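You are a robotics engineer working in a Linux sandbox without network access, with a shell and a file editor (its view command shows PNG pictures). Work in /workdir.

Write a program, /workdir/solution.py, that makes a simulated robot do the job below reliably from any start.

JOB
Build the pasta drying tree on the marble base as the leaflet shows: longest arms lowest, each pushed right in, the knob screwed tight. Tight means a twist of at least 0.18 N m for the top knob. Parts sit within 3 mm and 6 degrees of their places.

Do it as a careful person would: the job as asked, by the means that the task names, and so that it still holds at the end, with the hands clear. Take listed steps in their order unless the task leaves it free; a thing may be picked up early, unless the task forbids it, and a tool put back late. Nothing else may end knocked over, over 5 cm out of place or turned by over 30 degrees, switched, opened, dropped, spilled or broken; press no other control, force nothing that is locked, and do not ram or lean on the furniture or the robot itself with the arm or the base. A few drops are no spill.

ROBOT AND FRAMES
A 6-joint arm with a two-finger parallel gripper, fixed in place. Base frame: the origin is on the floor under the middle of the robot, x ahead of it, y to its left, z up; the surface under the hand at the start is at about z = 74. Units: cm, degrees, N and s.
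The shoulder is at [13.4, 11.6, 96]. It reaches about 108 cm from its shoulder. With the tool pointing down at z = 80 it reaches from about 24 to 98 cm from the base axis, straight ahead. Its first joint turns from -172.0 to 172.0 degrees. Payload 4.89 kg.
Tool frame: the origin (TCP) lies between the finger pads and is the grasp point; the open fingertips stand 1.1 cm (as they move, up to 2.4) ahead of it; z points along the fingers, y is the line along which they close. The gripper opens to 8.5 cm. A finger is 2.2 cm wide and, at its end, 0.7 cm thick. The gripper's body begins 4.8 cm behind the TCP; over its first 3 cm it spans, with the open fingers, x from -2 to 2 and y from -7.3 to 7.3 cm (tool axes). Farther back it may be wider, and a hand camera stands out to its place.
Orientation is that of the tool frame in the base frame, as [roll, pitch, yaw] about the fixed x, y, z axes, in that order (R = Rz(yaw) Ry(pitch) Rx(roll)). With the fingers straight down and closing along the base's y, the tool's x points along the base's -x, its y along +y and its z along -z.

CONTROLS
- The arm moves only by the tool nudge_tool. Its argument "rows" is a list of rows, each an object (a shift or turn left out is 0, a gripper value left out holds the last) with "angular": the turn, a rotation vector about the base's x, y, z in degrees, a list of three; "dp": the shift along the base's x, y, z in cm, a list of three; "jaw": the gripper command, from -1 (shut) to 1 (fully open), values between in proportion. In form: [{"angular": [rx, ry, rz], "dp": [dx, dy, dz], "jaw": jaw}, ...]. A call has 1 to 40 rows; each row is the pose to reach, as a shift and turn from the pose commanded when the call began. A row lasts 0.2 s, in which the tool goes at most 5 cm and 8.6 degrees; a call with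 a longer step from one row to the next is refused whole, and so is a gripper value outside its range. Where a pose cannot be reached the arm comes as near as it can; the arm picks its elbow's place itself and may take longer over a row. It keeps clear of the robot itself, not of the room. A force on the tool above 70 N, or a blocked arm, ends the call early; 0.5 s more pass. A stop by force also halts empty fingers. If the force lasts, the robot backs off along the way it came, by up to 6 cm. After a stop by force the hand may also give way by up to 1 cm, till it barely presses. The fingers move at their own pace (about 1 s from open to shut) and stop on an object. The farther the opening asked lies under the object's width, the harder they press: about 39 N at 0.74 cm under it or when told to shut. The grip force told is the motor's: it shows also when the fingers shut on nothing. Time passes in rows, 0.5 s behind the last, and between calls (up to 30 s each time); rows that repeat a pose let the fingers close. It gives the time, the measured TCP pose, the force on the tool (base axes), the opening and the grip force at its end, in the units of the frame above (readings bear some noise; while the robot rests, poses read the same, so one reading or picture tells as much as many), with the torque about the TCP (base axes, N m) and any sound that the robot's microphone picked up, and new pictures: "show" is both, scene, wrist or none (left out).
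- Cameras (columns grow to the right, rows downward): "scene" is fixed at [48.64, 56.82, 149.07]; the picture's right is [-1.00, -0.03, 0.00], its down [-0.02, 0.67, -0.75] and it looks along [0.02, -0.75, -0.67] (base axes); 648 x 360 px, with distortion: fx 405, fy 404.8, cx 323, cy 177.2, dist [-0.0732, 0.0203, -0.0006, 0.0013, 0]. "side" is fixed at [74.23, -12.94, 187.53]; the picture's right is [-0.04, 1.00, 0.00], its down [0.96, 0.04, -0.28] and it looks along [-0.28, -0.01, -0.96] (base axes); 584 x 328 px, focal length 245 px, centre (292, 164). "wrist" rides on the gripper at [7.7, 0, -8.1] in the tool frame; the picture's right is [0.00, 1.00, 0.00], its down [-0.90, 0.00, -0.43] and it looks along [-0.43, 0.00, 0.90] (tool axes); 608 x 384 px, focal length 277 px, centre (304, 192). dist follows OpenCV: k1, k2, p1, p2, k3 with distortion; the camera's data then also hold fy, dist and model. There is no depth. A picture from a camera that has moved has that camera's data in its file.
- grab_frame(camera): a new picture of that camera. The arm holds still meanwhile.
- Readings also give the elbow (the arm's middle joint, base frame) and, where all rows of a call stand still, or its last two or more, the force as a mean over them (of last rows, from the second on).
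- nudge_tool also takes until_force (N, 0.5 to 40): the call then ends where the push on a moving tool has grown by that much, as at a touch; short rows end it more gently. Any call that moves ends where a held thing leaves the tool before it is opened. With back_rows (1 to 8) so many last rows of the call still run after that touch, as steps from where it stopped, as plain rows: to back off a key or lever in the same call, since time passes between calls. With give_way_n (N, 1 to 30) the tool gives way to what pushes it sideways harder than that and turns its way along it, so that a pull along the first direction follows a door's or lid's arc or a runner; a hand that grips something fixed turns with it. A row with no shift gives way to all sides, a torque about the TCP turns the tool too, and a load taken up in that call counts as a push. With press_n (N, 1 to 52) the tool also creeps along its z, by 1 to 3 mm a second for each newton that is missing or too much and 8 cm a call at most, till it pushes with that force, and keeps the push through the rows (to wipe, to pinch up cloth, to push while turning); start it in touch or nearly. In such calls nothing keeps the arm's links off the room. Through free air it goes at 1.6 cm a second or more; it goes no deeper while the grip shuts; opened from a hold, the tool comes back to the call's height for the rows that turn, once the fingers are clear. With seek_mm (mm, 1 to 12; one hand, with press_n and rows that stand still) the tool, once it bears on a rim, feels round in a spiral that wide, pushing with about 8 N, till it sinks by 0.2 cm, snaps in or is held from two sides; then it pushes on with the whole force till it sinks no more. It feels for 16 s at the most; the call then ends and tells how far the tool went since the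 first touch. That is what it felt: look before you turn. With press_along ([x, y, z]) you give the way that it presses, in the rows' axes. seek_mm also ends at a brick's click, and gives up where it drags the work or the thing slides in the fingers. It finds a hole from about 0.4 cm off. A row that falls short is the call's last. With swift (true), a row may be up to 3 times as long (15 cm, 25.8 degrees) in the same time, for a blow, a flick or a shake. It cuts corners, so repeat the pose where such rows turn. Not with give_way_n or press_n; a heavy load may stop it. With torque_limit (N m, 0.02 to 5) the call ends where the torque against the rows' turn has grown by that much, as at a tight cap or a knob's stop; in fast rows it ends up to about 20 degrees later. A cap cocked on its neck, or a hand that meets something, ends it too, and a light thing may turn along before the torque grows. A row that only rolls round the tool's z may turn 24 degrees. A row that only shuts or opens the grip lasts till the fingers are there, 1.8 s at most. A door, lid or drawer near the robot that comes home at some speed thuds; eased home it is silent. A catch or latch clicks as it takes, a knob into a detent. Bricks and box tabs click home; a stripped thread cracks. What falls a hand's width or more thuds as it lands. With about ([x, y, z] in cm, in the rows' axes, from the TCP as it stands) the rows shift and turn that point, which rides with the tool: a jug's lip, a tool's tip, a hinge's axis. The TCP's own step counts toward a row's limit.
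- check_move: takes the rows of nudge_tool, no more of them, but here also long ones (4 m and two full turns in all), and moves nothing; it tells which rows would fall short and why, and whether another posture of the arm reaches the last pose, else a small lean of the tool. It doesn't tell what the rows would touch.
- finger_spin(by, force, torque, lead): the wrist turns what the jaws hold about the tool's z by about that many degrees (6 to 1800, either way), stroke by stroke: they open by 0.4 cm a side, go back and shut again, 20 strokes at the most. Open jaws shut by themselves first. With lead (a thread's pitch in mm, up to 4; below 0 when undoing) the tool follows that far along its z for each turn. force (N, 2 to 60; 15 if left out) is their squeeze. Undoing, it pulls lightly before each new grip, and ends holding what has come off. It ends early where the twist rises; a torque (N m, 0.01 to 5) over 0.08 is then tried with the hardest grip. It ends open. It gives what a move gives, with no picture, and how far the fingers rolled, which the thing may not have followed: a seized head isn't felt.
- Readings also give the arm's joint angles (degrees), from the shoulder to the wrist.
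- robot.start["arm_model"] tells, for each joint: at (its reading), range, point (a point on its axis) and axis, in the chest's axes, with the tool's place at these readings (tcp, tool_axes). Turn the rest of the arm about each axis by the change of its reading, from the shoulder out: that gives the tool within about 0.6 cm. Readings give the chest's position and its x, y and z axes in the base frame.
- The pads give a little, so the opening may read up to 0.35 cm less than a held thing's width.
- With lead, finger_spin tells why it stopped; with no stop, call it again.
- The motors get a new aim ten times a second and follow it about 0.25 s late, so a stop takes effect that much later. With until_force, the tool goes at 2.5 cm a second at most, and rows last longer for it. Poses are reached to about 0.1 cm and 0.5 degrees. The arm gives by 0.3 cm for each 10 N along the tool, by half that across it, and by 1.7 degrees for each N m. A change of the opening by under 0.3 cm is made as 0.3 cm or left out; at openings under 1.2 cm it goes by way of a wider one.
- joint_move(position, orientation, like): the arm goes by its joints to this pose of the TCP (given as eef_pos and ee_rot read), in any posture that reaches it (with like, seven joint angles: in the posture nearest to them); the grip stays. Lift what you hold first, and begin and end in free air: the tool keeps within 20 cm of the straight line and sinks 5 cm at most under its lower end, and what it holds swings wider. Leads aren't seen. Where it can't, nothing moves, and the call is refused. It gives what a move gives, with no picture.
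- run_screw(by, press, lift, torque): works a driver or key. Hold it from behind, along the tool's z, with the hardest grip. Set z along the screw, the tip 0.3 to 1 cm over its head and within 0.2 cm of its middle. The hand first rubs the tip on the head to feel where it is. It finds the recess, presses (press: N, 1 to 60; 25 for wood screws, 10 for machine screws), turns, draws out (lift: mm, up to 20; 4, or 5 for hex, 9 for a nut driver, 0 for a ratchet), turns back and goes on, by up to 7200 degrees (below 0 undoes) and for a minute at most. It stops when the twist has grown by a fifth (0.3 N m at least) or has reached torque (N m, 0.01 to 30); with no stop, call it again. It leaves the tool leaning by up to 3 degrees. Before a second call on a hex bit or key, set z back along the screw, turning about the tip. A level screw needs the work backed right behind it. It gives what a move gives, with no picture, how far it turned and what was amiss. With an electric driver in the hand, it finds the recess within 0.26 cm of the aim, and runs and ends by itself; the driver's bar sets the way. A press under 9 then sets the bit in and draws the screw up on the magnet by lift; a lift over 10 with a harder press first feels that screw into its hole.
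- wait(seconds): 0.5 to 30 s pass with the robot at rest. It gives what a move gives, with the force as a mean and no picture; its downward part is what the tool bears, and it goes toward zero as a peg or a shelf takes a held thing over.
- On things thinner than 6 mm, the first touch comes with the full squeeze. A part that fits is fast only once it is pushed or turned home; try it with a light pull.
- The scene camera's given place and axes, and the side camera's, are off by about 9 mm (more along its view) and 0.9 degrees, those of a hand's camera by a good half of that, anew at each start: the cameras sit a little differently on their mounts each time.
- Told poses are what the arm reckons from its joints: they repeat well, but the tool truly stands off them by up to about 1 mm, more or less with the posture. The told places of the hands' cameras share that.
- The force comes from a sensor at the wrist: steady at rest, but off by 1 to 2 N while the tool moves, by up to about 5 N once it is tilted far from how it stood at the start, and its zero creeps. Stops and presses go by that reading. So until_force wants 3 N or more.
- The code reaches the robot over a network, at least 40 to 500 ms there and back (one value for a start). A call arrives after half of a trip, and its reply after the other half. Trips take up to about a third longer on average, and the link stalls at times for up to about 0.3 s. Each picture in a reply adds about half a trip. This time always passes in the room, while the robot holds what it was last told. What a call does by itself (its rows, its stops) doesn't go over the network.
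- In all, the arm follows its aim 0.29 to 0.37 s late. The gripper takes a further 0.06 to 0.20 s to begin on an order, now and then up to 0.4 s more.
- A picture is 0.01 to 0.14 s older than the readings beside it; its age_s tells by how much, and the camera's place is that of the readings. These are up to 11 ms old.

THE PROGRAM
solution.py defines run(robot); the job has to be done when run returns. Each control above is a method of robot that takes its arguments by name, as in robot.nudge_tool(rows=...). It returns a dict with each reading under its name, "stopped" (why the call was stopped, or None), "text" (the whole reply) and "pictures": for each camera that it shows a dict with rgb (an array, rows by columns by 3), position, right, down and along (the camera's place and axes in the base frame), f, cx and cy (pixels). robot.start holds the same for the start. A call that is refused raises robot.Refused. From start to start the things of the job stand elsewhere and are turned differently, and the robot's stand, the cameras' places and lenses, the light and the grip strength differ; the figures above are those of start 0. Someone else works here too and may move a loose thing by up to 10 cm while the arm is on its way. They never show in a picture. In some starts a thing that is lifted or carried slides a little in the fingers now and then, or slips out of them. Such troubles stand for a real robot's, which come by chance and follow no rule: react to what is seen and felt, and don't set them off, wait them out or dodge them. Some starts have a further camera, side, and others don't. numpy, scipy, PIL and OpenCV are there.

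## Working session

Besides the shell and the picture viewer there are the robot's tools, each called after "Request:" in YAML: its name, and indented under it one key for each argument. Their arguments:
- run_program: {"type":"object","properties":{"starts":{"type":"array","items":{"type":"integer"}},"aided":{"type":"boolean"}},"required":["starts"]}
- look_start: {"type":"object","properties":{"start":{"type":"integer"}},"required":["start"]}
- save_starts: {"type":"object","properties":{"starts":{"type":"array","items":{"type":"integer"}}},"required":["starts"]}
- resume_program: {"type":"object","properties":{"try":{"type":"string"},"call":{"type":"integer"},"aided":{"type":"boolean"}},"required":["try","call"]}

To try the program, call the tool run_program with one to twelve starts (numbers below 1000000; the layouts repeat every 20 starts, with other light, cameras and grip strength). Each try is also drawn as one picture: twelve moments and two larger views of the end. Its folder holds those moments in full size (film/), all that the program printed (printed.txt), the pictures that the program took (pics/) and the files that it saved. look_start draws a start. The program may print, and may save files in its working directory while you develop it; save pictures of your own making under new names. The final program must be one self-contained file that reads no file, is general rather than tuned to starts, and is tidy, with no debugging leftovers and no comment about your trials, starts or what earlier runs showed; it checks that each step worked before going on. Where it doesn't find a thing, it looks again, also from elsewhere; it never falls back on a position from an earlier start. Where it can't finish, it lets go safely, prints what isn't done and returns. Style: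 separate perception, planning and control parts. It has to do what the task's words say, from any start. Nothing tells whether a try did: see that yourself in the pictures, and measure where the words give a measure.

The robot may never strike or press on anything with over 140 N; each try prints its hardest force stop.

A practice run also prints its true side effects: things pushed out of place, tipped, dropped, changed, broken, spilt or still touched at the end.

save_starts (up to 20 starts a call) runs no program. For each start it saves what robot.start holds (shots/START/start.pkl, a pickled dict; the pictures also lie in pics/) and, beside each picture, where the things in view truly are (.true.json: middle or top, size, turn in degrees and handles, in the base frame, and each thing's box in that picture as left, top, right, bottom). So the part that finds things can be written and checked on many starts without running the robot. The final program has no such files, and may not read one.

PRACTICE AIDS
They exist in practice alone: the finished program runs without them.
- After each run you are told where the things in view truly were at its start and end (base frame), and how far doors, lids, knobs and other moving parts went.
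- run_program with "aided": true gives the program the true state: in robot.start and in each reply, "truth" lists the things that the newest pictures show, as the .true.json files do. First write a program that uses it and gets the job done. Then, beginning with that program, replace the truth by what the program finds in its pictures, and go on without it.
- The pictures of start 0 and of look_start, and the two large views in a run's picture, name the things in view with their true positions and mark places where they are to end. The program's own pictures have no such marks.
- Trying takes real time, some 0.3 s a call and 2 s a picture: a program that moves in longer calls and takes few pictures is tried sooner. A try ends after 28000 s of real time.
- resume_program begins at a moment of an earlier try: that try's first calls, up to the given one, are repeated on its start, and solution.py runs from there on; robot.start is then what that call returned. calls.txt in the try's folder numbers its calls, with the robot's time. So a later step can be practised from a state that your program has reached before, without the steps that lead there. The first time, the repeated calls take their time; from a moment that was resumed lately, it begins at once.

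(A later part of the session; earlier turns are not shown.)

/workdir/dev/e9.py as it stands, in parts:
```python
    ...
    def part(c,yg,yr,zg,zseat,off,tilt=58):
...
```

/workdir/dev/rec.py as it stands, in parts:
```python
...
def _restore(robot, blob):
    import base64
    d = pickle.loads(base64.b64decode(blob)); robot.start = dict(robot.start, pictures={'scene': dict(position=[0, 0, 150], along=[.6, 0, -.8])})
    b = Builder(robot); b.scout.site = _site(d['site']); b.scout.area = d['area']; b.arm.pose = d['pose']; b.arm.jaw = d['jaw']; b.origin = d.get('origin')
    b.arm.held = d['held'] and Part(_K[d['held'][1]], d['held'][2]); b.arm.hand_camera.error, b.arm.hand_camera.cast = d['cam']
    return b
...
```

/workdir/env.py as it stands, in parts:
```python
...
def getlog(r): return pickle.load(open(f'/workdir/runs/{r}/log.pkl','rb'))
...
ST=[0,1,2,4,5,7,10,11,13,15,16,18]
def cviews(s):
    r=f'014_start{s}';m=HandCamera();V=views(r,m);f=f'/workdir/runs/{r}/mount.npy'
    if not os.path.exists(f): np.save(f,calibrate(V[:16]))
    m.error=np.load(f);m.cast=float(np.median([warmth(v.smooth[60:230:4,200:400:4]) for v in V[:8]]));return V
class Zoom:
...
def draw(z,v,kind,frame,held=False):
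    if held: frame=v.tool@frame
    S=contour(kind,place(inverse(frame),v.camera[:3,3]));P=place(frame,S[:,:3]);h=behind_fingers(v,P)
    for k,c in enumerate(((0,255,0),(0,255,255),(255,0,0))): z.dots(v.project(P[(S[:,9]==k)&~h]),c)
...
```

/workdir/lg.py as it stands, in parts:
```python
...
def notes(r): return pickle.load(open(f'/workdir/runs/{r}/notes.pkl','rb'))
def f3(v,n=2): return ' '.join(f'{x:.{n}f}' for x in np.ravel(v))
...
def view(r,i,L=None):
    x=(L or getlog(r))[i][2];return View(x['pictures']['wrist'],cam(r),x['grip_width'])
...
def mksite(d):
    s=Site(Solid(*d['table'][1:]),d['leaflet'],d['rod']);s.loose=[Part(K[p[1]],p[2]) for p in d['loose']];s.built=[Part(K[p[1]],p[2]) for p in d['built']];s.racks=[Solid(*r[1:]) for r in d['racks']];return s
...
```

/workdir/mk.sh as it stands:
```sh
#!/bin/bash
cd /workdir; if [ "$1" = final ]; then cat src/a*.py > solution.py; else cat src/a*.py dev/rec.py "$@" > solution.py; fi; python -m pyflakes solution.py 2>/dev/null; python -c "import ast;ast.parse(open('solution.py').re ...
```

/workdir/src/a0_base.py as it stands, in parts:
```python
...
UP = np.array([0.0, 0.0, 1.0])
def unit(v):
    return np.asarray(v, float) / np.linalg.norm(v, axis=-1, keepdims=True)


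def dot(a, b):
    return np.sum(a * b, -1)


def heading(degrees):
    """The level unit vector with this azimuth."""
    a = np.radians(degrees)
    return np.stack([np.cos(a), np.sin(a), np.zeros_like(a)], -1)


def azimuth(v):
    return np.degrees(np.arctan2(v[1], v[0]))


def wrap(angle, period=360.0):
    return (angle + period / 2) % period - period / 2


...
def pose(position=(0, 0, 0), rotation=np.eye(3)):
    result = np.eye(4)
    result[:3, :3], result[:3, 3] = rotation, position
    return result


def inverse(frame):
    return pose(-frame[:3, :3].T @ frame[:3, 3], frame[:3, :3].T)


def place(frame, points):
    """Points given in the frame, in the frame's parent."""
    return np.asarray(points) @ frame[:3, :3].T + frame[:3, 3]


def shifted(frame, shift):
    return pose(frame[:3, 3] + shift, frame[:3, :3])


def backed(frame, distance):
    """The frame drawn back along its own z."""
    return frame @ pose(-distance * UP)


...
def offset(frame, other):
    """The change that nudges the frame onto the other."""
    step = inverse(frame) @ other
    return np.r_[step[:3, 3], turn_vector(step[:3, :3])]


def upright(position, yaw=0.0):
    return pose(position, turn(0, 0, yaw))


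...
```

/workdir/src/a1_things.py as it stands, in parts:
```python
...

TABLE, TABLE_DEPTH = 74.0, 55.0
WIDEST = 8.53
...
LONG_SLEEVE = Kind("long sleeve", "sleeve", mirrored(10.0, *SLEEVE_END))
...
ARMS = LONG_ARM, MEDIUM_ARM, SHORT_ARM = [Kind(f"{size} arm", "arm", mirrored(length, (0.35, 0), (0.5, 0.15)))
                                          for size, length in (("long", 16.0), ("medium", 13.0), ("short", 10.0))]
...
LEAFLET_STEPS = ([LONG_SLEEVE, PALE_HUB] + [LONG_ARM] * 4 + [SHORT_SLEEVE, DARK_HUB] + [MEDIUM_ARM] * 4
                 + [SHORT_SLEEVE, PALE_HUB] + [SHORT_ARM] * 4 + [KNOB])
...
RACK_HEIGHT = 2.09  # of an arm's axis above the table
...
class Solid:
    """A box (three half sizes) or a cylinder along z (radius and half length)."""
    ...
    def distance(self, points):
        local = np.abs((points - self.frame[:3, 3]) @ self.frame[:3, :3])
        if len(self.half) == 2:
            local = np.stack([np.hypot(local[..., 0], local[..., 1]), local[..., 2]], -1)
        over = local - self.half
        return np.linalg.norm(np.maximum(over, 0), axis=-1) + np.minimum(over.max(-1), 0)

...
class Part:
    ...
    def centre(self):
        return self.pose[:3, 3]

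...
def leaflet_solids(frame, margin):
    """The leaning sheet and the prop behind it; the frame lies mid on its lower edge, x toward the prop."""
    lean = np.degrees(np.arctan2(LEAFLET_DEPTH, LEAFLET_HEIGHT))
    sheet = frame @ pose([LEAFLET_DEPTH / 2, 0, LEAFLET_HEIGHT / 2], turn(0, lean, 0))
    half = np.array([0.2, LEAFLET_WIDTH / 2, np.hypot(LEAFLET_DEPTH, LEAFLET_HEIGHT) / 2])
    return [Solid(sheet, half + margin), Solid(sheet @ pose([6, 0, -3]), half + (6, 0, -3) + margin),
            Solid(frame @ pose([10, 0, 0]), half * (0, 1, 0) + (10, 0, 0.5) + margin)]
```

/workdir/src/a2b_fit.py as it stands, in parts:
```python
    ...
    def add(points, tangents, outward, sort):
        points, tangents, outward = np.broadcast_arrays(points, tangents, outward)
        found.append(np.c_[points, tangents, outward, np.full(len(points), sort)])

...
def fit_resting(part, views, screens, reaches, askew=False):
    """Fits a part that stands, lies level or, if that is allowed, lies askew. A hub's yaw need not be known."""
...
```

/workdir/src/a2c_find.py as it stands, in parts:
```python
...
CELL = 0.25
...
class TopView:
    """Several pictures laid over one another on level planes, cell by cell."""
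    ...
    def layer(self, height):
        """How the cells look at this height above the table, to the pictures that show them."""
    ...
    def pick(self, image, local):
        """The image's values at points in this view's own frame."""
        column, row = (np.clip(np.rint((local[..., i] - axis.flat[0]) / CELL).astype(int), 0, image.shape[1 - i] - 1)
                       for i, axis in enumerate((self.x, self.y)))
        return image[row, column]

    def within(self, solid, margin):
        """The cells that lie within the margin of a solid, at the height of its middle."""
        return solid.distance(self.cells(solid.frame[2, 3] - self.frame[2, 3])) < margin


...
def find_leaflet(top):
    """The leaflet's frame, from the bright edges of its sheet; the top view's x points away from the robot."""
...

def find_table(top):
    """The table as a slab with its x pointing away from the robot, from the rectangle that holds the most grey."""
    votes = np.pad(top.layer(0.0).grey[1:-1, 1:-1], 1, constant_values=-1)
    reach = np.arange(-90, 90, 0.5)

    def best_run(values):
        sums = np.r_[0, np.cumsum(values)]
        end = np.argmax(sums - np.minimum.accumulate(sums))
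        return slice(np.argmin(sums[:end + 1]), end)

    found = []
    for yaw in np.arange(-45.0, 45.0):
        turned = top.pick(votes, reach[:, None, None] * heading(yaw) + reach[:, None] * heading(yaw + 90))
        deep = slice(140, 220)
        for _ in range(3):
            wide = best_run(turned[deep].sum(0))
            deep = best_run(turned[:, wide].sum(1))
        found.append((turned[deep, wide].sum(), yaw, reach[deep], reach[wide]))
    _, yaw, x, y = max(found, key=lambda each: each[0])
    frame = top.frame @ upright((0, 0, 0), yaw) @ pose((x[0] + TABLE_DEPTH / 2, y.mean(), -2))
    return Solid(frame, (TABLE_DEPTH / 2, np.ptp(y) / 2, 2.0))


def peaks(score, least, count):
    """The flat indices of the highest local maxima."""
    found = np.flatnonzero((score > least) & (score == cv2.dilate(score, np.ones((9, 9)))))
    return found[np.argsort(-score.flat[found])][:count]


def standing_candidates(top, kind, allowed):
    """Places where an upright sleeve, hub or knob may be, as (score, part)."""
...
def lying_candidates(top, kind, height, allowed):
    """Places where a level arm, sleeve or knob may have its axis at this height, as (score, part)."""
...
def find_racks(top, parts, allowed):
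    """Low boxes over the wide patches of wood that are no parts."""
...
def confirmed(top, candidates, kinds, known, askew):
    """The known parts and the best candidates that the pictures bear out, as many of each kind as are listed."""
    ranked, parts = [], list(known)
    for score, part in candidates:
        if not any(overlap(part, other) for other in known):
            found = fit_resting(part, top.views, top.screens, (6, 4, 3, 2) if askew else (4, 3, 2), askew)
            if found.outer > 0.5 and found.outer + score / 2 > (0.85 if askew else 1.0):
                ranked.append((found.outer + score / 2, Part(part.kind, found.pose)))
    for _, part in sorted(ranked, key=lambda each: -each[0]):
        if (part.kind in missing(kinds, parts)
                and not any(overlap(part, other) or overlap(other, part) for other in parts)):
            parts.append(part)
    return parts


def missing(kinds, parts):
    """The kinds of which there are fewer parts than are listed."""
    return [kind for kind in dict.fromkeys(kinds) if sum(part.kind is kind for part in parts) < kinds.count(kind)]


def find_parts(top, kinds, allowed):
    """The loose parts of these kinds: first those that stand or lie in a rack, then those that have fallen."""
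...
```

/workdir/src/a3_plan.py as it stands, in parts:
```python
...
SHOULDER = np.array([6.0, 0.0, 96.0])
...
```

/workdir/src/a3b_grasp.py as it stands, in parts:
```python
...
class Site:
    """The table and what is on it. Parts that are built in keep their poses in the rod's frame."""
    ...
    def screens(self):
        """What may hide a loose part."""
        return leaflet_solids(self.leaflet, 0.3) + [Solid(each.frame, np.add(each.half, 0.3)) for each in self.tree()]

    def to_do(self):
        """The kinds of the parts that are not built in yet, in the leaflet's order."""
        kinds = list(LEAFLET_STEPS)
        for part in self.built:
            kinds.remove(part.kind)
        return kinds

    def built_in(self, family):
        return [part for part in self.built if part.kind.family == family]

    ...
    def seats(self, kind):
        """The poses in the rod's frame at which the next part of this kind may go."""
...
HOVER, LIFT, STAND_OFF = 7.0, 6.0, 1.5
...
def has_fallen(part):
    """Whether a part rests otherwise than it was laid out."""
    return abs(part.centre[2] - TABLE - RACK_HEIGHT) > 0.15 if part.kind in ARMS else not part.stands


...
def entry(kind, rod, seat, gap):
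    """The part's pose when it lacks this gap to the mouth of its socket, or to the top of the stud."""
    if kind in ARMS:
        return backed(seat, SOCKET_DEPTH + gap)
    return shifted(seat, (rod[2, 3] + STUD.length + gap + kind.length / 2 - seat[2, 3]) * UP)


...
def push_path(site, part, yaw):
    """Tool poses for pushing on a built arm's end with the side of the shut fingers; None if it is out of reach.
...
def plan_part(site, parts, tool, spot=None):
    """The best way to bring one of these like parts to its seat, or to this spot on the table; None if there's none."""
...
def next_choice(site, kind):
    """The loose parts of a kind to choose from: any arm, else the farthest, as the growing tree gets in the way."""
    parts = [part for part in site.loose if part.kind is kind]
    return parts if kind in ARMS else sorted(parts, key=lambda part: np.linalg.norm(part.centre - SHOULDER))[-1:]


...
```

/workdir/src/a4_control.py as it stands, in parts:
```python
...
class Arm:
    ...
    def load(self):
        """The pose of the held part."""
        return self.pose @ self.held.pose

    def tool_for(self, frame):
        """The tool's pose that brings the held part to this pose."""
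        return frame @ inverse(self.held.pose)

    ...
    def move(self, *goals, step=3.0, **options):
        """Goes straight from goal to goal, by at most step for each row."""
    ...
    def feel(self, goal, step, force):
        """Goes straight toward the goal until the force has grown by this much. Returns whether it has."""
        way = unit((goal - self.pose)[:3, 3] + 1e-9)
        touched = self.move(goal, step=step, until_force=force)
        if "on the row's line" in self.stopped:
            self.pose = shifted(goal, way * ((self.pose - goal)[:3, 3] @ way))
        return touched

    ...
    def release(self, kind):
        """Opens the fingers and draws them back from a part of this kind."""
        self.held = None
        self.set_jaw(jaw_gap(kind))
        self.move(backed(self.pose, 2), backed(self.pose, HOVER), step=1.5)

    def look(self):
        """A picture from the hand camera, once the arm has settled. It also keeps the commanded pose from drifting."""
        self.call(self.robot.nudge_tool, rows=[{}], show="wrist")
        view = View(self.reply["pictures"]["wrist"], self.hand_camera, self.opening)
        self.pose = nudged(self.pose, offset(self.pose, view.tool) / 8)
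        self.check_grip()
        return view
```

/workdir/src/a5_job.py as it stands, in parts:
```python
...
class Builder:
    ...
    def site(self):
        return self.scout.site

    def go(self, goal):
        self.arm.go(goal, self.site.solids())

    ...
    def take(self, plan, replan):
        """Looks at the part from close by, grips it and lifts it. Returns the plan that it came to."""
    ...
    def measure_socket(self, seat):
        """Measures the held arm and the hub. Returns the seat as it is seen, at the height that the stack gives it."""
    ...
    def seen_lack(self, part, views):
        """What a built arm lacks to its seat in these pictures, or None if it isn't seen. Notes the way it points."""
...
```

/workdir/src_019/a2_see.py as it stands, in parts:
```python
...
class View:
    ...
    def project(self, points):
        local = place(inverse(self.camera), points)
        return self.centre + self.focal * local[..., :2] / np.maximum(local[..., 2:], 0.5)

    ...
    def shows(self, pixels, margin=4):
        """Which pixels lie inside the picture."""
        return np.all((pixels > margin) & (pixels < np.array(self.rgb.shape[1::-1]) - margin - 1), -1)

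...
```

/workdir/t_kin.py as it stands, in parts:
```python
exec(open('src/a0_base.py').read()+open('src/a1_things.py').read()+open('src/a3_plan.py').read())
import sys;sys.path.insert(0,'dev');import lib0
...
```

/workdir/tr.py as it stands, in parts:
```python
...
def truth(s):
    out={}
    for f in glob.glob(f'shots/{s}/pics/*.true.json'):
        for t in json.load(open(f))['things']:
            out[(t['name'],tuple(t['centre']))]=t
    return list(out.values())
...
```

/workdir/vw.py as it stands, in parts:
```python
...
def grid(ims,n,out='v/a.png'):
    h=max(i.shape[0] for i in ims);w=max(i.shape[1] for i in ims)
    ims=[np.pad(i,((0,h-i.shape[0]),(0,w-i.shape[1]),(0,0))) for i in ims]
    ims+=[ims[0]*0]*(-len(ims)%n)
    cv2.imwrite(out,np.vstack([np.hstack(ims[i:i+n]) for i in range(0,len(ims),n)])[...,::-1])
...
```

```bash
cd /workdir; cat > t4.py <<'E'
from lg import *
for r in sys.argv[1:]:
    t0=time.time()
    if r.startswith('019'):
        L=getlog(r);N=notes(r);st=[x for x in N if x[1]=='>take_stock'][0];V=[view(r,v[1],L) for v in st[2][0]]
        area0=[x for x in N if x[1]=='>explore'][0][3]['area'];rod=st[3]['site']['rod']
    else:
        s=int(r);V=cviews(s);sc=getlog(f'014_start{s}')[0][2]['pictures']['scene'];eye,sight=np.array(sc['position']),np.array(sc['along'])
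        m=eye+sight*(TABLE-eye[2])/sight[2];area0=upright(m,azimuth(m-SHOULDER));rod=pickle.load(open('v/rods.pkl','rb'))[s];V=V[:16]
    top=TopView(V[:8],area0,(60,85));site=Site(find_table(top),find_leaflet(top),rod);area=shifted(site.table.frame,2*UP)
    top=TopView(V,area,np.add(site.table.half[:2],4),site.screens());allowed=top.within(Solid(area,site.table.half),-1.0)
    site.loose=P=find_parts(top,site.to_do(),allowed);site.racks=R=find_racks(top,P,allowed)
    print(r,len(V),'views',len(P),'racks',len(R),'missing',[k.name for k in missing(site.to_do(),P)],'fallen',[(p.kind.name,f3(p.centre,1)) for p in P if has_fallen(p)],round(time.time()-t0),flush=True)
    pickle.dump(dict(table=('Solid',site.table.frame,site.table.half),leaflet=site.leaflet,rod=rod,loose=[('Part',p.kind.name,p.pose) for p in P],racks=[('Solid',x.frame,x.half) for x in R],built=[]),open(f'v/site_{r}.pkl','wb'))
E
(python t4.py 019_start100 019_start103 019_start106 019_start108 019_start109 0 1 2 4 > v/o1.txt 2>&1 &) ; python t4.py 5 7 10 11 13 15 16 18 > v/o2.txt 2>&1; sleep 25; cat v/o1.txt v/o2.txt
```

```text
019_start100 14 views 11 racks 1 missing ['long sleeve', 'long arm', 'short sleeve', 'medium arm', 'short arm'] fallen [] 33
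019_start103 14 views 19 racks 2 missing [] fallen [] 19
019_start106 14 views 19 racks 2 missing [] fallen [] 19
019_start108 14 views 19 racks 2 missing [] fallen [] 18
019_start109 14 views 19 racks 2 missing [] fallen [] 20
0 16 views 19 racks 2 missing [] fallen [] 20
1 16 views 19 racks 2 missing [] fallen [] 18
2 16 views 19 racks 2 missing [] fallen [] 19
4 16 views 19 racks 2 missing [] fallen [] 20
5 16 views 19 racks 2 missing [] fallen [] 21
7 16 views 19 racks 2 missing [] fallen [] 21
10 16 views 19 racks 2 missing [] fallen [] 21
11 16 views 19 racks 2 missing [] fallen [] 22
13 16 views 19 racks 2 missing [] fallen [] 21
15 16 views 18 racks 3 missing ['long sleeve'] fallen [('short arm', '22.1 -53.8 77.5')] 32
16 16 views 19 racks 2 missing [] fallen [] 19
18 16 views 19 racks 2 missing [] fallen [] 19
```

```bash
cd /workdir; cat > t5.py <<'E'
from lg import *
ims=[]
for r in ('019_start100','15'):
    if r.startswith('019'):
        L=getlog(r);N=notes(r);st=[x for x in N if x[1]=='>take_stock'][0];V=[view(r,v[1],L) for v in st[2][0]]
        area0=[x for x in N if x[1]=='>explore'][0][3]['area']
    else:
        s=int(r);V=cviews(s);sc=getlog(f'014_start{s}')[0][2]['pictures']['scene'];eye,sight=np.array(sc['position']),np.array(sc['along'])
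        m=eye+sight*(TABLE-eye[2])/sight[2];area0=upright(m,azimuth(m-SHOULDER))
    top=TopView(V[:8],area0,(60,85));site=mksite(pickle.load(open(f'v/site_{r}.pkl','rb')))
    for im in (np.clip(top.layer(0.0).bright*100+128,0,255),top.layer(0.0).grey*127+128):
        im=np.uint8(np.dstack([im]*3)).copy()
        px=lambda P:np.int32((place(inverse(area0),P)[...,:2]-(top.x.flat[0],top.y.flat[0]))/CELL)
        d,w,_=site.table.half;cv2.polylines(im,[px(place(site.table.frame,np.array([(d,w,0),(d,-w,0),(-d,-w,0),(-d,w,0)])))],True,(255,0,0),1)
        for p in site.loose: cv2.circle(im,tuple(map(int,px(p.centre))),3,(0,255,0),-1)
        ims.append(im)
grid(ims,4)
E
python t5.py
```

```text
(no output)
```

View /workdir/v/a.png

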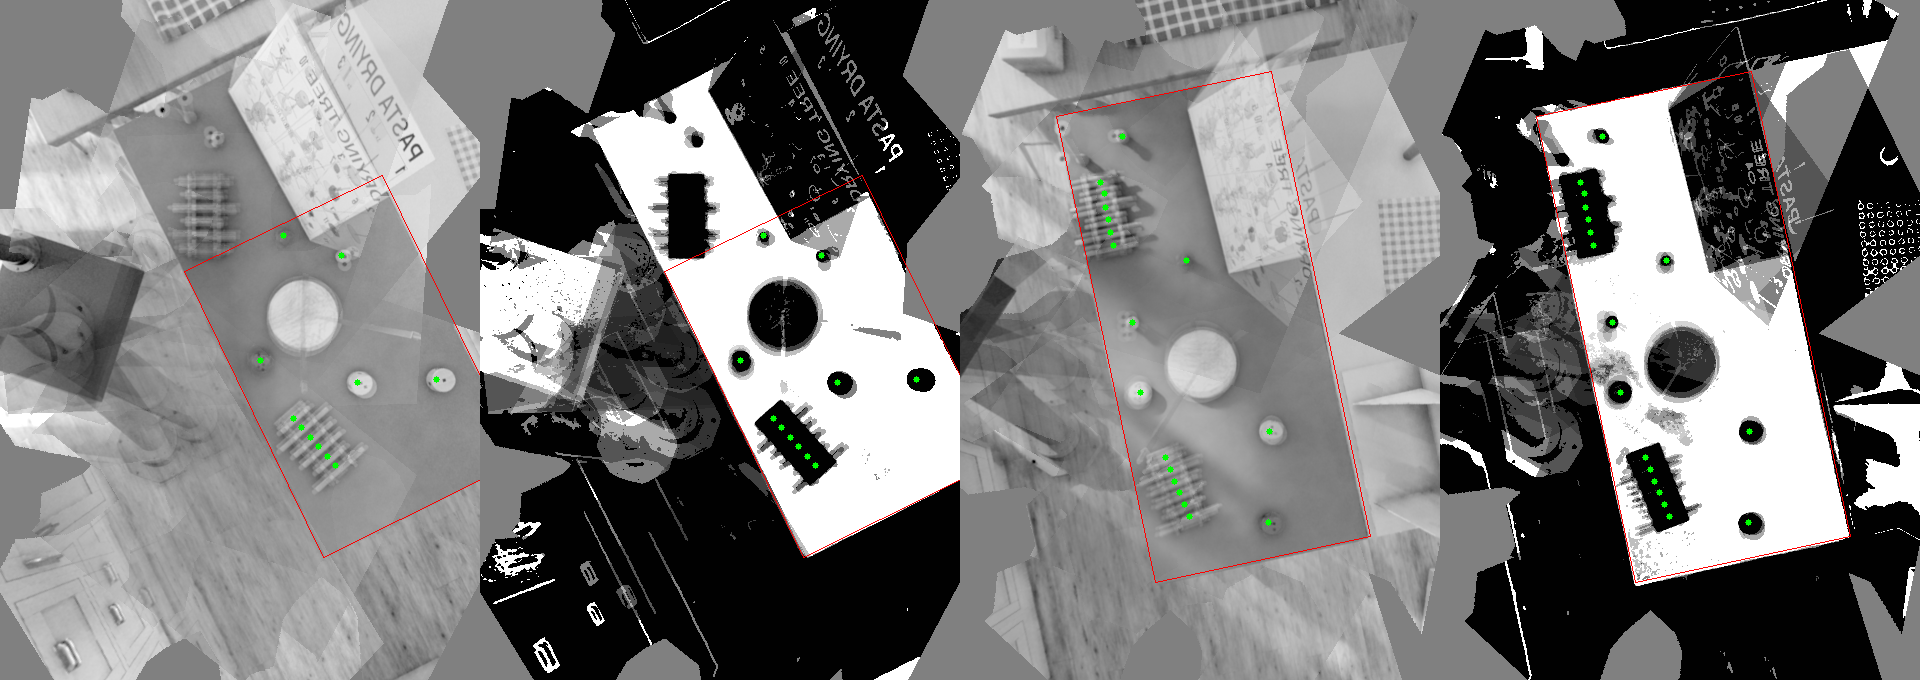

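```bash
cd /workdir; python - <<'E'
from lg import *
for f in sorted(glob.glob('v/site_*.pkl')):
    d=pickle.load(open(f,'rb'));s=mksite(d);T=inverse(s.table.frame)
    P=np.array([place(T,p.centre)[:2] for p in s.loose])
    print(f[7:-4],f3(s.table.half,1),'leaflet',f3(place(T,s.leaflet[:3,3])[:2],1),'parts x',f3([P[:,0].min(),P[:,0].max()],1),'y',f3([P[:,1].min(),P[:,1].max()],1))
s=mksite(pickle.load(open('v/site_15.pkl','rb')))
T=truth(15)
for t in T: 
    if 'sleeve' in str(t): print(t)
E
cat tr.py
```

```text
0 27.5 59.8 2.0 leaflet 3.4 -34.0 parts x -20.2 17.1 y -53.5 40.5
019_start100 27.5 39.8 2.0 leaflet 3.1 -54.2 parts x -20.2 17.3 y -36.9 20.5
019_start103 27.5 59.5 2.0 leaflet 6.9 -30.4 parts x -20.0 11.2 y -52.3 45.4
019_start106 27.5 59.8 2.0 leaflet 6.2 -26.1 parts x -21.4 6.2 y -52.4 47.0
019_start108 27.5 59.8 2.0 leaflet 6.8 -31.9 parts x -17.9 6.2 y -44.2 44.0
019_start109 27.5 59.8 2.0 leaflet 6.6 -29.6 parts x -20.2 0.5 y -52.6 42.8
1 27.5 59.8 2.0 leaflet 4.8 -28.5 parts x -19.7 8.4 y -53.1 50.0
10 27.5 59.8 2.0 leaflet 6.5 -29.5 parts x -23.0 15.1 y -45.6 45.3
11 27.5 59.8 2.0 leaflet 3.7 -26.7 parts x -18.3 10.9 y -41.8 53.0
13 27.5 59.8 2.0 leaflet 6.6 -29.6 parts x -20.9 16.5 y -46.5 27.8
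15 27.5 59.5 2.0 leaflet 5.4 -33.3 parts x -21.3 8.3 y -51.2 50.7
16 27.5 59.8 2.0 leaflet 7.0 -31.0 parts x -21.9 11.6 y -45.4 43.1
18 27.5 59.8 2.0 leaflet 6.4 -32.2 parts x -20.1 11.3 y -51.3 47.3
2 27.5 59.8 2.0 leaflet 2.0 -24.7 parts x -23.6 18.0 y -42.9 53.4
4 27.5 59.8 2.0 leaflet 6.2 -28.3 parts x -21.8 -4.7 y -50.6 48.6
5 27.5 59.8 2.0 leaflet 6.6 -30.3 parts x -20.1 1.1 y -46.4 51.3
7 27.5 59.8 2.0 leaflet 6.1 -32.9 parts x -15.8 16.2 y -43.6 45.7
{'name': 'long sleeve', 'centre': [12.9, -58.1, 79.0], 'size': [3.0, 3.0, 10.0], 'yaw': 49.0, 'tilt': 0, 'foot_top_z': [74.0, 84.0], 'box': [405, 285, 426, 319]}
{'name': 'short sleeve', 'centre': [18.3, -68.2, 75.8], 'size': [3.0, 3.0, 3.6], 'yaw': 111.0, 'tilt': 0, 'foot_top_z': [74.0, 77.6], 'box': [443, 278, 459, 297]}
{'name': 'short sleeve', 'centre': [45.4, -30.5, 75.8], 'size': [3.0, 3.0, 3.6], 'yaw': 114.0, 'tilt': 0, 'foot_top_z': [74.0, 77.6], 'box': [296, 199, 306, 215]}
import json,glob,numpy as np
def truth(s):
    out={}
    for f in glob.glob(f'shots/{s}/pics/*.true.json'):
        for t in json.load(open(f))['things']:
            out[(t['name'],tuple(t['centre']))]=t
    return list(out.values())
if __name__=='__main__':
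  for s in range(20):
    T=truth(s)
    print('--',s,len(T))
    print('; '.join(f"{t['name']} {t['centre'][0]:.0f},{t['centre'][1]:.0f} y{t['yaw']:.0f}" for t in sorted(T,key=lambda t:t['name']) if 'arm' not in t['name']))
    if s<4: print('; '.join(f"{t['name']} {t['centre']} y{t['yaw']:.0f}" for t in sorted(T,key=lambda t:t['centre'][0]) if 'arm' in t['name']))
  print({(t['name'],tuple(t['size']),tuple(t['foot_top_z'])) for s in range(20) for t in truth(s)})
```

```bash
cd /workdir; python - <<'E'
from lg import *
site=mksite(pickle.load(open('v/site_15.pkl','rb')));V=cviews(15)[:16]
c=np.array([12.9,-58.1,79.]);print(place(inverse(site.table.frame),c))
area=shifted(site.table.frame,2*UP)
top=TopView(V,area,np.add(site.table.half[:2],4),site.screens());allowed=top.within(Solid(area,site.table.half),-1.0)
for sc,p in standing_candidates(top,LONG_SLEEVE,allowed): 
    f=fit_resting(p,V,top.screens,(4,3,2));print(sc,p.centre,f.support,f.pose[:3,3])
f=fit_resting(Part(LONG_SLEEVE,upright(c)),V,top.screens,(4,3,2));print(f.support,f.pose[:3,3])
ims=[]
for v in V:
    px=v.project(c)
    if v.shows(px):
        z=Zoom(v,px,120,120,3);draw(z,v,LONG_SLEEVE,upright(c));ims.append(z.im)
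for h in (1.0,10.0):
    w=top.layer(h).wood;l=place(inverse(area),c);j,i=int((l[0]-top.x.flat[0])/CELL),int((l[1]-top.y.flat[0])/CELL)
    ims.append(cv2.resize(np.uint8(np.dstack([np.pad(w,40)[i:i+80,j:j+80]*255]*3)),(360,360),interpolation=0))
grid(ims,4)
E
```

```text
[-23.252 -47.741   7.   ]
0.399096 [ 29.282 -46.542  79.   ] [  nan 0.356 0.485] [ 29.43  -46.605  79.031]
0.3787138 [ 12.541 -58.11   79.   ] [  nan 0.757 1.   ] [ 12.847 -58.125  79.026]
0.34165 [ 22.948 -52.935  79.   ] [  nan 0.379 0.25 ] [ 23.052 -52.776  78.994]
0.31722748 [69.741 -2.869 79.   ] [  nan 0.273 0.2  ] [70.124 -2.683 79.005]
0.3091508 [ 20.367 -68.327  79.   ] [  nan 0.242 0.271] [ 20.234 -68.288  78.999]
0.30144614 [76.999 -5.134 79.   ] [  nan 0.313 0.375] [76.981 -5.239 78.964]
[  nan 0.762 1.   ] [ 12.861 -58.131  79.029]
```

View /workdir/v/a.png

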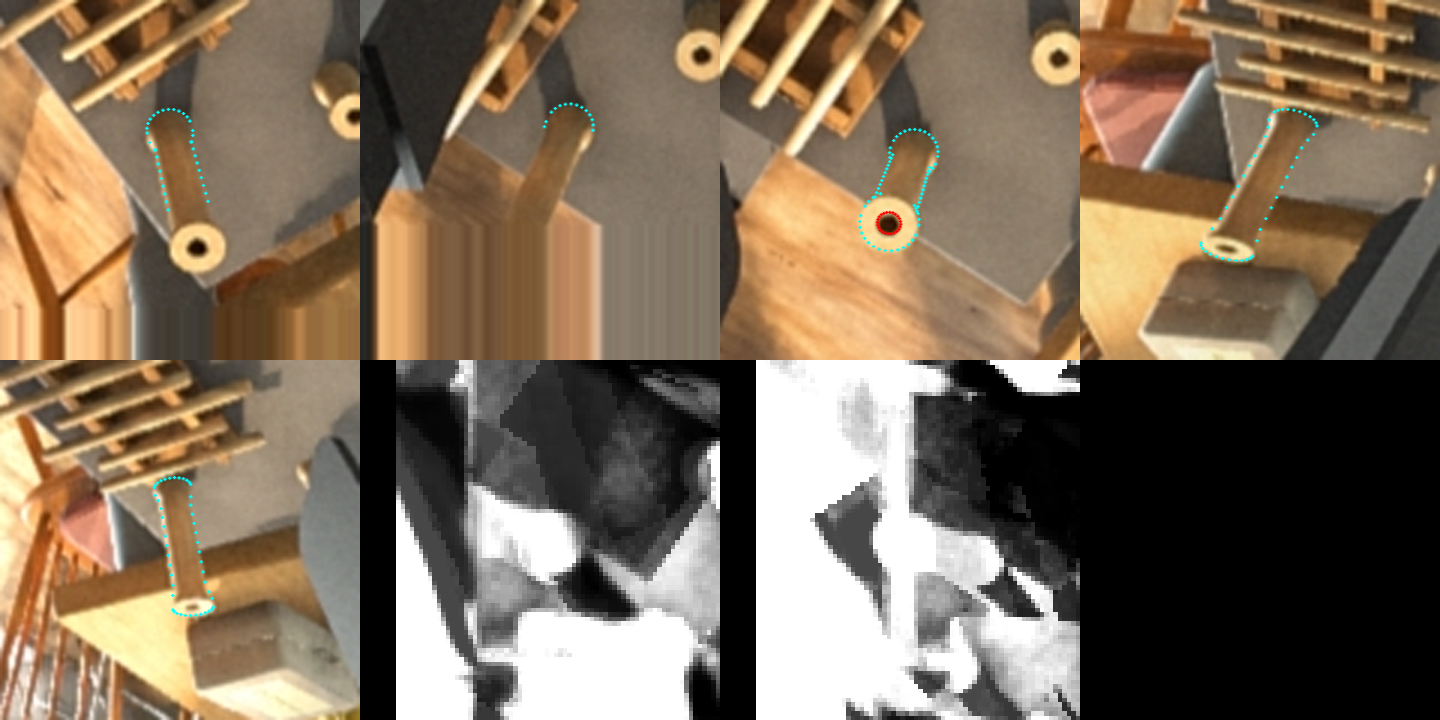

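```bash
cd /workdir; python - <<'E'
p='src/a2c_find.py';s=open(p).read()
i=s.index("def find_table(");j=s.index("def peaks(")
s=s[:i]+'''def find_table(top):
    """The table as a slab with its x pointing away from the robot: the rectangle that holds the most grey."""
    votes = np.pad(top.layer(0.0).grey[1:-1, 1:-1], 1, constant_values=-1)
    reach, found = np.arange(-90, 90, 0.5), []
    for yaw in np.arange(-45.0, 45.0):
        turned = top.pick(votes, reach[:, None, None] * heading(yaw) + reach[:, None] * heading(yaw + 90))
        score = cv2.blur(turned, (int(2 * TABLE_WIDTH), int(2 * TABLE_DEPTH)))
        found.append((score.max(), yaw, *reach[list(np.unravel_index(score.argmax(), score.shape))]))
    _, yaw, x, y = max(found)
    return Solid(top.frame @ upright(0, yaw) @ pose((x, y, -2)), (TABLE_DEPTH / 2, TABLE_WIDTH / 2, 2.0))


'''+s[j:]
s=s.replace('''            if found.outer > 0.5 and found.outer + score / 2 > (0.85 if askew else 1.0):
                ranked.append((found.outer + score / 2, Part(part.kind, found.pose)))
''','''            merit = (found.outer if part.kind in ARMS else max(found.outer, found.overall)) + score / 2
            if found.outer > 0.5 and merit > (0.85 if askew else 1.0):
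                ranked.append((merit, Part(part.kind, found.pose)))
''')
open(p,'w').write(s)
p='src/a1_things.py';s=open(p).read()
s=s.replace("TABLE, TABLE_DEPTH = 74.0, 55.0","TABLE, TABLE_DEPTH, TABLE_WIDTH = 74.0, 55.0, 120.0")
open(p,'w').write(s)
E
cat > t5.py <<'E'
from lg import *
ims=[]
for r in ['019_start100','019_start103','019_start106','019_start108','019_start109','019_start105','019_start107','019_start101']+[str(s) for s in ST]:
    if r.startswith('019'):
        L=getlog(r);N=notes(r);st=[x for x in N if x[1]=='>take_stock'][0];V=[view(r,v[1],L) for v in st[2][0]]
        area0=[x for x in N if x[1]=='>explore'][0][3]['area']
    else:
        s=int(r);V=cviews(s);sc=getlog(f'014_start{s}')[0][2]['pictures']['scene'];eye,sight=np.array(sc['position']),np.array(sc['along'])
        m=eye+sight*(TABLE-eye[2])/sight[2];area0=upright(m,azimuth(m-SHOULDER))
    top=TopView(V[:8],area0,(60,85));T=find_table(top);lf=find_leaflet(top)
    if '--screen' in sys.argv:
        top=TopView(V[:8],area0,(60,85),leaflet_solids(lf,.3));T=find_table(top)
    im=np.uint8(np.dstack([top.layer(0.0).grey*127+128]*3)).copy()
    px=lambda P:np.int32((place(inverse(area0),P)[...,:2]-(top.x.flat[0],top.y.flat[0]))/CELL)
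    d,w,_=T.half;cv2.polylines(im,[px(place(T.frame,np.array([(d,w,0),(d,-w,0),(-d,-w,0),(-d,w,0)])))],True,(255,0,0),3)
    ims.append(cv2.resize(im,None,fx=.4,fy=.4,interpolation=cv2.INTER_AREA))
grid(ims,10)
E
python t5.py
```

```text
(no output)
```

View /workdir/v/a.png

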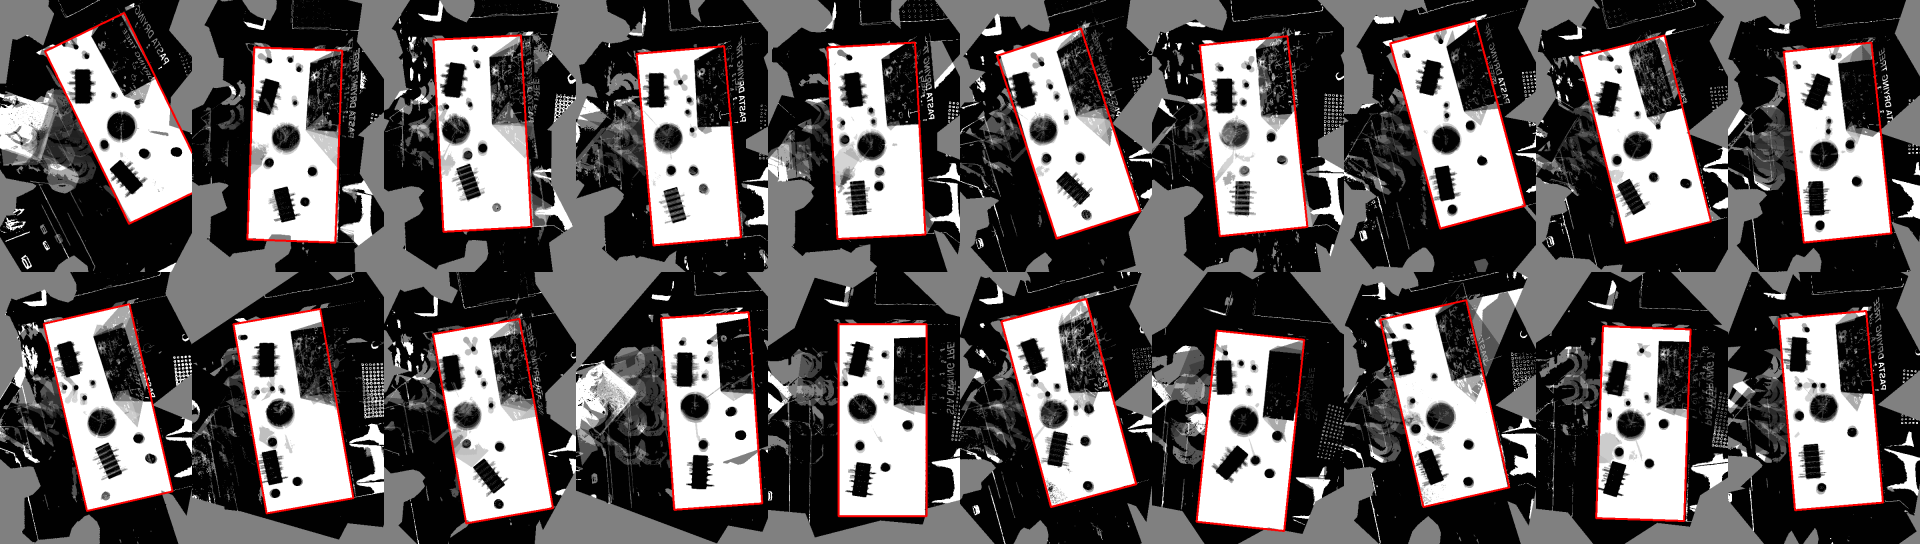

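```bash
cd /workdir; (python t4.py 019_start100 > v/o1.txt 2>&1 &) ; python t4.py 15; sleep 3; cat v/o1.txt; python - <<'E'
from lg import *
site=mksite(pickle.load(open('v/site_15.pkl','rb')));V=cviews(15)[:16]
for t in truth(15):
    if 'arm' in t['name'] and t['centre'][1]<-40: print(t['name'],t['centre'],t['yaw'])
for p in site.loose:
    if p.kind in ARMS and p.centre[1]<-40: print(p.kind.name,p.centre,p.pose[2,2])
area=shifted(site.table.frame,2*UP)
top=TopView(V,area,np.add(site.table.half[:2],4),site.screens());allowed=top.within(Solid(area,site.table.half),-1.0)
for sc,p in lying_candidates(top,SHORT_ARM,RACK_HEIGHT,allowed)[:10]: 
    f=fit_resting(p,V,top.screens,(4,3,2));print(round(sc,2),p.centre,f.support,f.pose[:3,3])
E
```

```text
15 16 views 19 racks 2 missing [] fallen [] 22
019_start100 14 views 19 racks 2 missing [] fallen [] 18
long arm [28.7, -46.5, 76.1] -45.0
long arm [24.3, -51.0, 76.1] -45.0
medium arm [19.8, -55.6, 76.1] -45.0
medium arm [31.0, -44.2, 76.1] -45.0
medium arm [ 30.871 -44.19   76.092] 0.00012457830551524141
long arm [ 28.616 -46.474  76.098] -2.7403115509150915e-05
short arm [ 26.37  -48.778  76.094] 4.503558138031323e-05
long arm [ 24.153 -51.062  76.096] 0.00012075820322734097
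short arm [ 21.834 -53.349  76.093] 8.782272621264595e-05
medium arm [ 19.644 -55.645  76.093] 0.00014887933123639295
0.98 [80.973  0.742 76.09 ] [0.972 1.      nan] [80.948  0.81  76.092]
0.97 [70.621 -6.904 76.09 ] [0.929 0.989   nan] [70.555 -6.695 76.088]
0.93 [ 21.579 -53.653  76.09 ] [0.684 0.971   nan] [ 21.834 -53.349  76.093]
0.91 [ 30.834 -48.822  76.09 ] [0.877 0.701   nan] [ 30.749 -48.569  76.096]
0.91 [ 26.059 -48.937  76.09 ] [0.767 0.914   nan] [ 26.37  -48.778  76.094]
0.91 [ 29.323 -42.615  76.09 ] [0.906 0.486   nan] [ 29.796 -43.14   76.091]
0.9 [ 31.761 -45.475  76.09 ] [0.951 0.691   nan] [ 31.92  -45.221  76.093]
0.88 [ 26.821 -44.704  76.09 ] [0.809 0.418   nan] [ 26.511 -44.405  76.097]
0.86 [79.165 -2.417 76.09 ] [0.97  0.706   nan] [79.201 -2.259 76.088]
0.85 [85.211  0.334 76.09 ] [0.953 0.655   nan] [85.289  0.251 76.084]
```

```bash
cd /workdir; cat > t6.py <<'E'
from lg import *
for f in sorted(glob.glob('v/site_*.pkl')):
    site=mksite(pickle.load(open(f,'rb')));o=[]
    for kind in LEAFLET_STEPS:
        site.loose.remove([p for p in site.loose if p.kind is kind][0])
        site.built.append(Part(kind,site.seats(kind)[0]))
    for part in site.built_in('arm'):
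        pp=push_path(site,part,0)
        if pp is None:
            seat=site.rod@part.pose;end=place(seat,-part.kind.length/2*UP)
            o.append(f"{part.kind.name} end r={np.hypot(*(end-SHOULDER)[:2]):.0f} dir={wrap(azimuth(-seat[:3,2])-azimuth(end-SHOULDER)):.0f} leaflet={min(s.distance(end) for s in leaflet_solids(site.leaflet,0)):.1f}")
    print(f[7:-4],o)
E
python t6.py
```

```text
0 ['long arm end r=65 dir=-52 leaflet=5.6']
019_start100 ['long arm end r=65 dir=-53 leaflet=5.5']
019_start103 ['long arm end r=88 dir=-27 leaflet=4.1']
019_start106 []
019_start108 []
019_start109 ['long arm end r=75 dir=-53 leaflet=6.2']
1 []
10 []
11 ['long arm end r=76 dir=-52 leaflet=5.4']
13 ['long arm end r=80 dir=-43 leaflet=6.7', 'medium arm end r=83 dir=-6 leaflet=6.7']
15 []
16 []
18 ['long arm end r=75 dir=-45 leaflet=6.0']
2 ['long arm end r=81 dir=-54 leaflet=3.6']
4 ['long arm end r=64 dir=-37 leaflet=6.5']
5 []
7 []
```

```bash
cd /workdir; head -2 dev/x.py > dev/blob.py; cat dev/blob.py > dev/x.py; cat >> dev/x.py <<'E'

def experiment(robot):
    import base64
    global PUSH_SLOPE
    b=_restore(robot,_BLOB);arm=b.arm;site=b.site;seat=pickle.loads(base64.b64decode(_ARGS))[0];kind=arm.held.kind
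    def true_lack(part):
        T=[t for t in arm.reply.get('truth',[]) if t['name']==kind.name];s=site.rod@part.pose
        if not T: return None
        t=min(T,key=lambda t:np.linalg.norm(t['centre']-s[:3,3]));return np.round([-(t['centre']-s[:3,3])@s[:3,2],t['centre'][2]-s[2,3]],2)
    for n,slope in enumerate((0,1.2,0.6)):
        PUSH_SLOPE=slope
        if n:
            parts=next_choice(site,kind);plan=plan_part(site,parts,arm.pose)
            plan=b.take(plan,lambda seen: plan_part(site,[seen],arm.pose));seat=inverse(site.rod)@plan.put
        part=Part(kind,b.measure_socket(seat));aim=shifted(site.rod@part.pose,.06*UP)
        b.go(arm.tool_for(entry(kind,site.rod,aim,STAND_OFF)))
        for up,aside in b.PROBES[0]:
            a=shifted(aim,(up-.06)*UP+aside*np.cross(UP,aim[:3,2]));before=arm.tool_for(backed(a,2.4));arm.move(before)
            if not arm.feel(arm.tool_for(backed(a,.9)),.1,3): break
            print('miss',up,aside,-offset(a,arm.load)[2]);arm.move(before)
        site.built.append(part);arm.release(kind)
        print(slope,'seen',b.seen_lack(part,[arm.look()]),'true',true_lack(part))
        for k in range(2):
            path=push_path(site,part,0)
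            if path is None: print('no path');break
            off,before,home=path;arm.jaw=0;b.go(off);arm.move(before)
            t=arm.feel(shifted(home,.2*(home-before)[:3,3]),.12,3);lack=(home-arm.pose)[:3,3]@unit((before-off)[:3,3]);F=arm.reply['force']
            arm.move(off,step=1.0);v=arm.look()
            print('  touched',t,'lack %.2f'%lack,'F',np.round([np.dot(F,aim[:3,2]),F[2]],1),'true',true_lack(part),'tool z',np.round(home[:3,2]@np.c_[aim[:3,2],np.cross(UP,aim[:3,2])],2),'x',np.round(home[:3,0]@aim[:3,2],1))
E
./mk.sh dev/x.py
```

```text
(no output)
```

Request:
resume_program:
  try: "019_start100"
  call: 108
  aided: true

```text
start 100: the program ran to its end; ended at 450 s after 67 calls; force stops 0; side effects: none; picture: runs/021_start100/film.png
truly, at the start (base frame, cm): marble base middle [57.2, -23.8, 88.0], turned -136.0 degrees; long sleeve middle [15.4, -61.5, 79.0], turned -179.0 degrees; pale hub middle [75.7, -11.9, 75.2], turned 151.0 degrees; long arm middle [77.2, 9.7, 76.1], turned -60.0 degrees; long arm middle [28.3, -35.0, 76.1], turned -18.0 degrees; long arm middle [66.1, 3.3, 76.1], turned -60.0 degrees; long arm middle [26.3, -41.1, 76.1], turned -18.0 degrees; short sleeve middle [23.6, -58.0, 75.8], turned 81.0 degrees; dark hub middle [51.0, -9.3, 75.2], turned -33.0 degrees; medium arm middle [71.6, 6.5, 76.1], turned -60.0 degrees; medium arm middle [24.3, -47.1, 76.1], turned -18.0 degrees; medium arm middle [29.3, -32.0, 76.1], turned -18.0 degrees; medium arm middle [68.9, 4.9, 76.1], turned -60.0 degrees; short sleeve middle [62.0, -40.6, 75.8], turned 151.0 degrees; pale hub middle [94.3, -18.8, 75.2], turned -37.0 degrees; short arm middle [63.3, 1.7, 76.1], turned -60.0 degrees
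truly, at the end (base frame, cm): marble base middle [57.2, -23.8, 88.0], turned -136.0 degrees; long sleeve middle [57.2, -23.8, 81.4], turned -121.0 degrees; pale hub middle [57.2, -23.8, 87.6], turned -1.0 degrees; long arm middle [57.3, -15.0, 87.4], turned -91.0 degrees; long arm middle [57.1, -33.5, 87.0], turned -90.0 degrees; long arm middle [47.6, -23.6, 87.1], turned -2.0 degrees; long arm middle [66.6, -24.2, 87.2], turned -3.0 degrees; short sleeve middle [23.6, -58.0, 75.8], turned 81.0 degrees; dark hub middle [51.0, -9.3, 75.2], turned -33.0 degrees; medium arm middle [71.6, 6.5, 76.1], turned -60.0 degrees; medium arm middle [24.3, -47.2, 76.1], turned -18.0 degrees; medium arm middle [29.3, -32.0, 76.1], turned -18.0 degrees; medium arm middle [68.9, 4.9, 76.1], turned -60.0 degrees; short sleeve middle [62.0, -40.6, 75.8], turned 151.0 degrees; pale hub middle [94.3, -18.8, 75.2], turned -37.0 degrees; short arm middle [63.3, 1.7, 76.1], turned -60.0 degrees
0 seen 0.7824317390053253 true [ 0.83 -0.7 ]
  touched True lack 0.84 F [-1.4  0.1] true [ 0.83 -0.7 ] tool z [0. 0.] x 1.0
  touched True lack 0.80 F [-1.2  0.7] true [ 0.83 -0.7 ] tool z [0. 0.] x 1.0
1.2 seen 0.9302253710433988 true [ 0.91 -0.5 ]
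no path
0.6 seen 0.8366610413679183 true [ 0.89 -0.5 ]
  touched True lack 0.74 F [0.8 0.1] true [ 0.78 -0.5 ] tool z [0.01 0.71] x 1.0
  touched True lack 0.67 F [ 0.8 -0.6] true [ 0.58 -0.4 ] tool z [0.01 0.71] x 1.0
```

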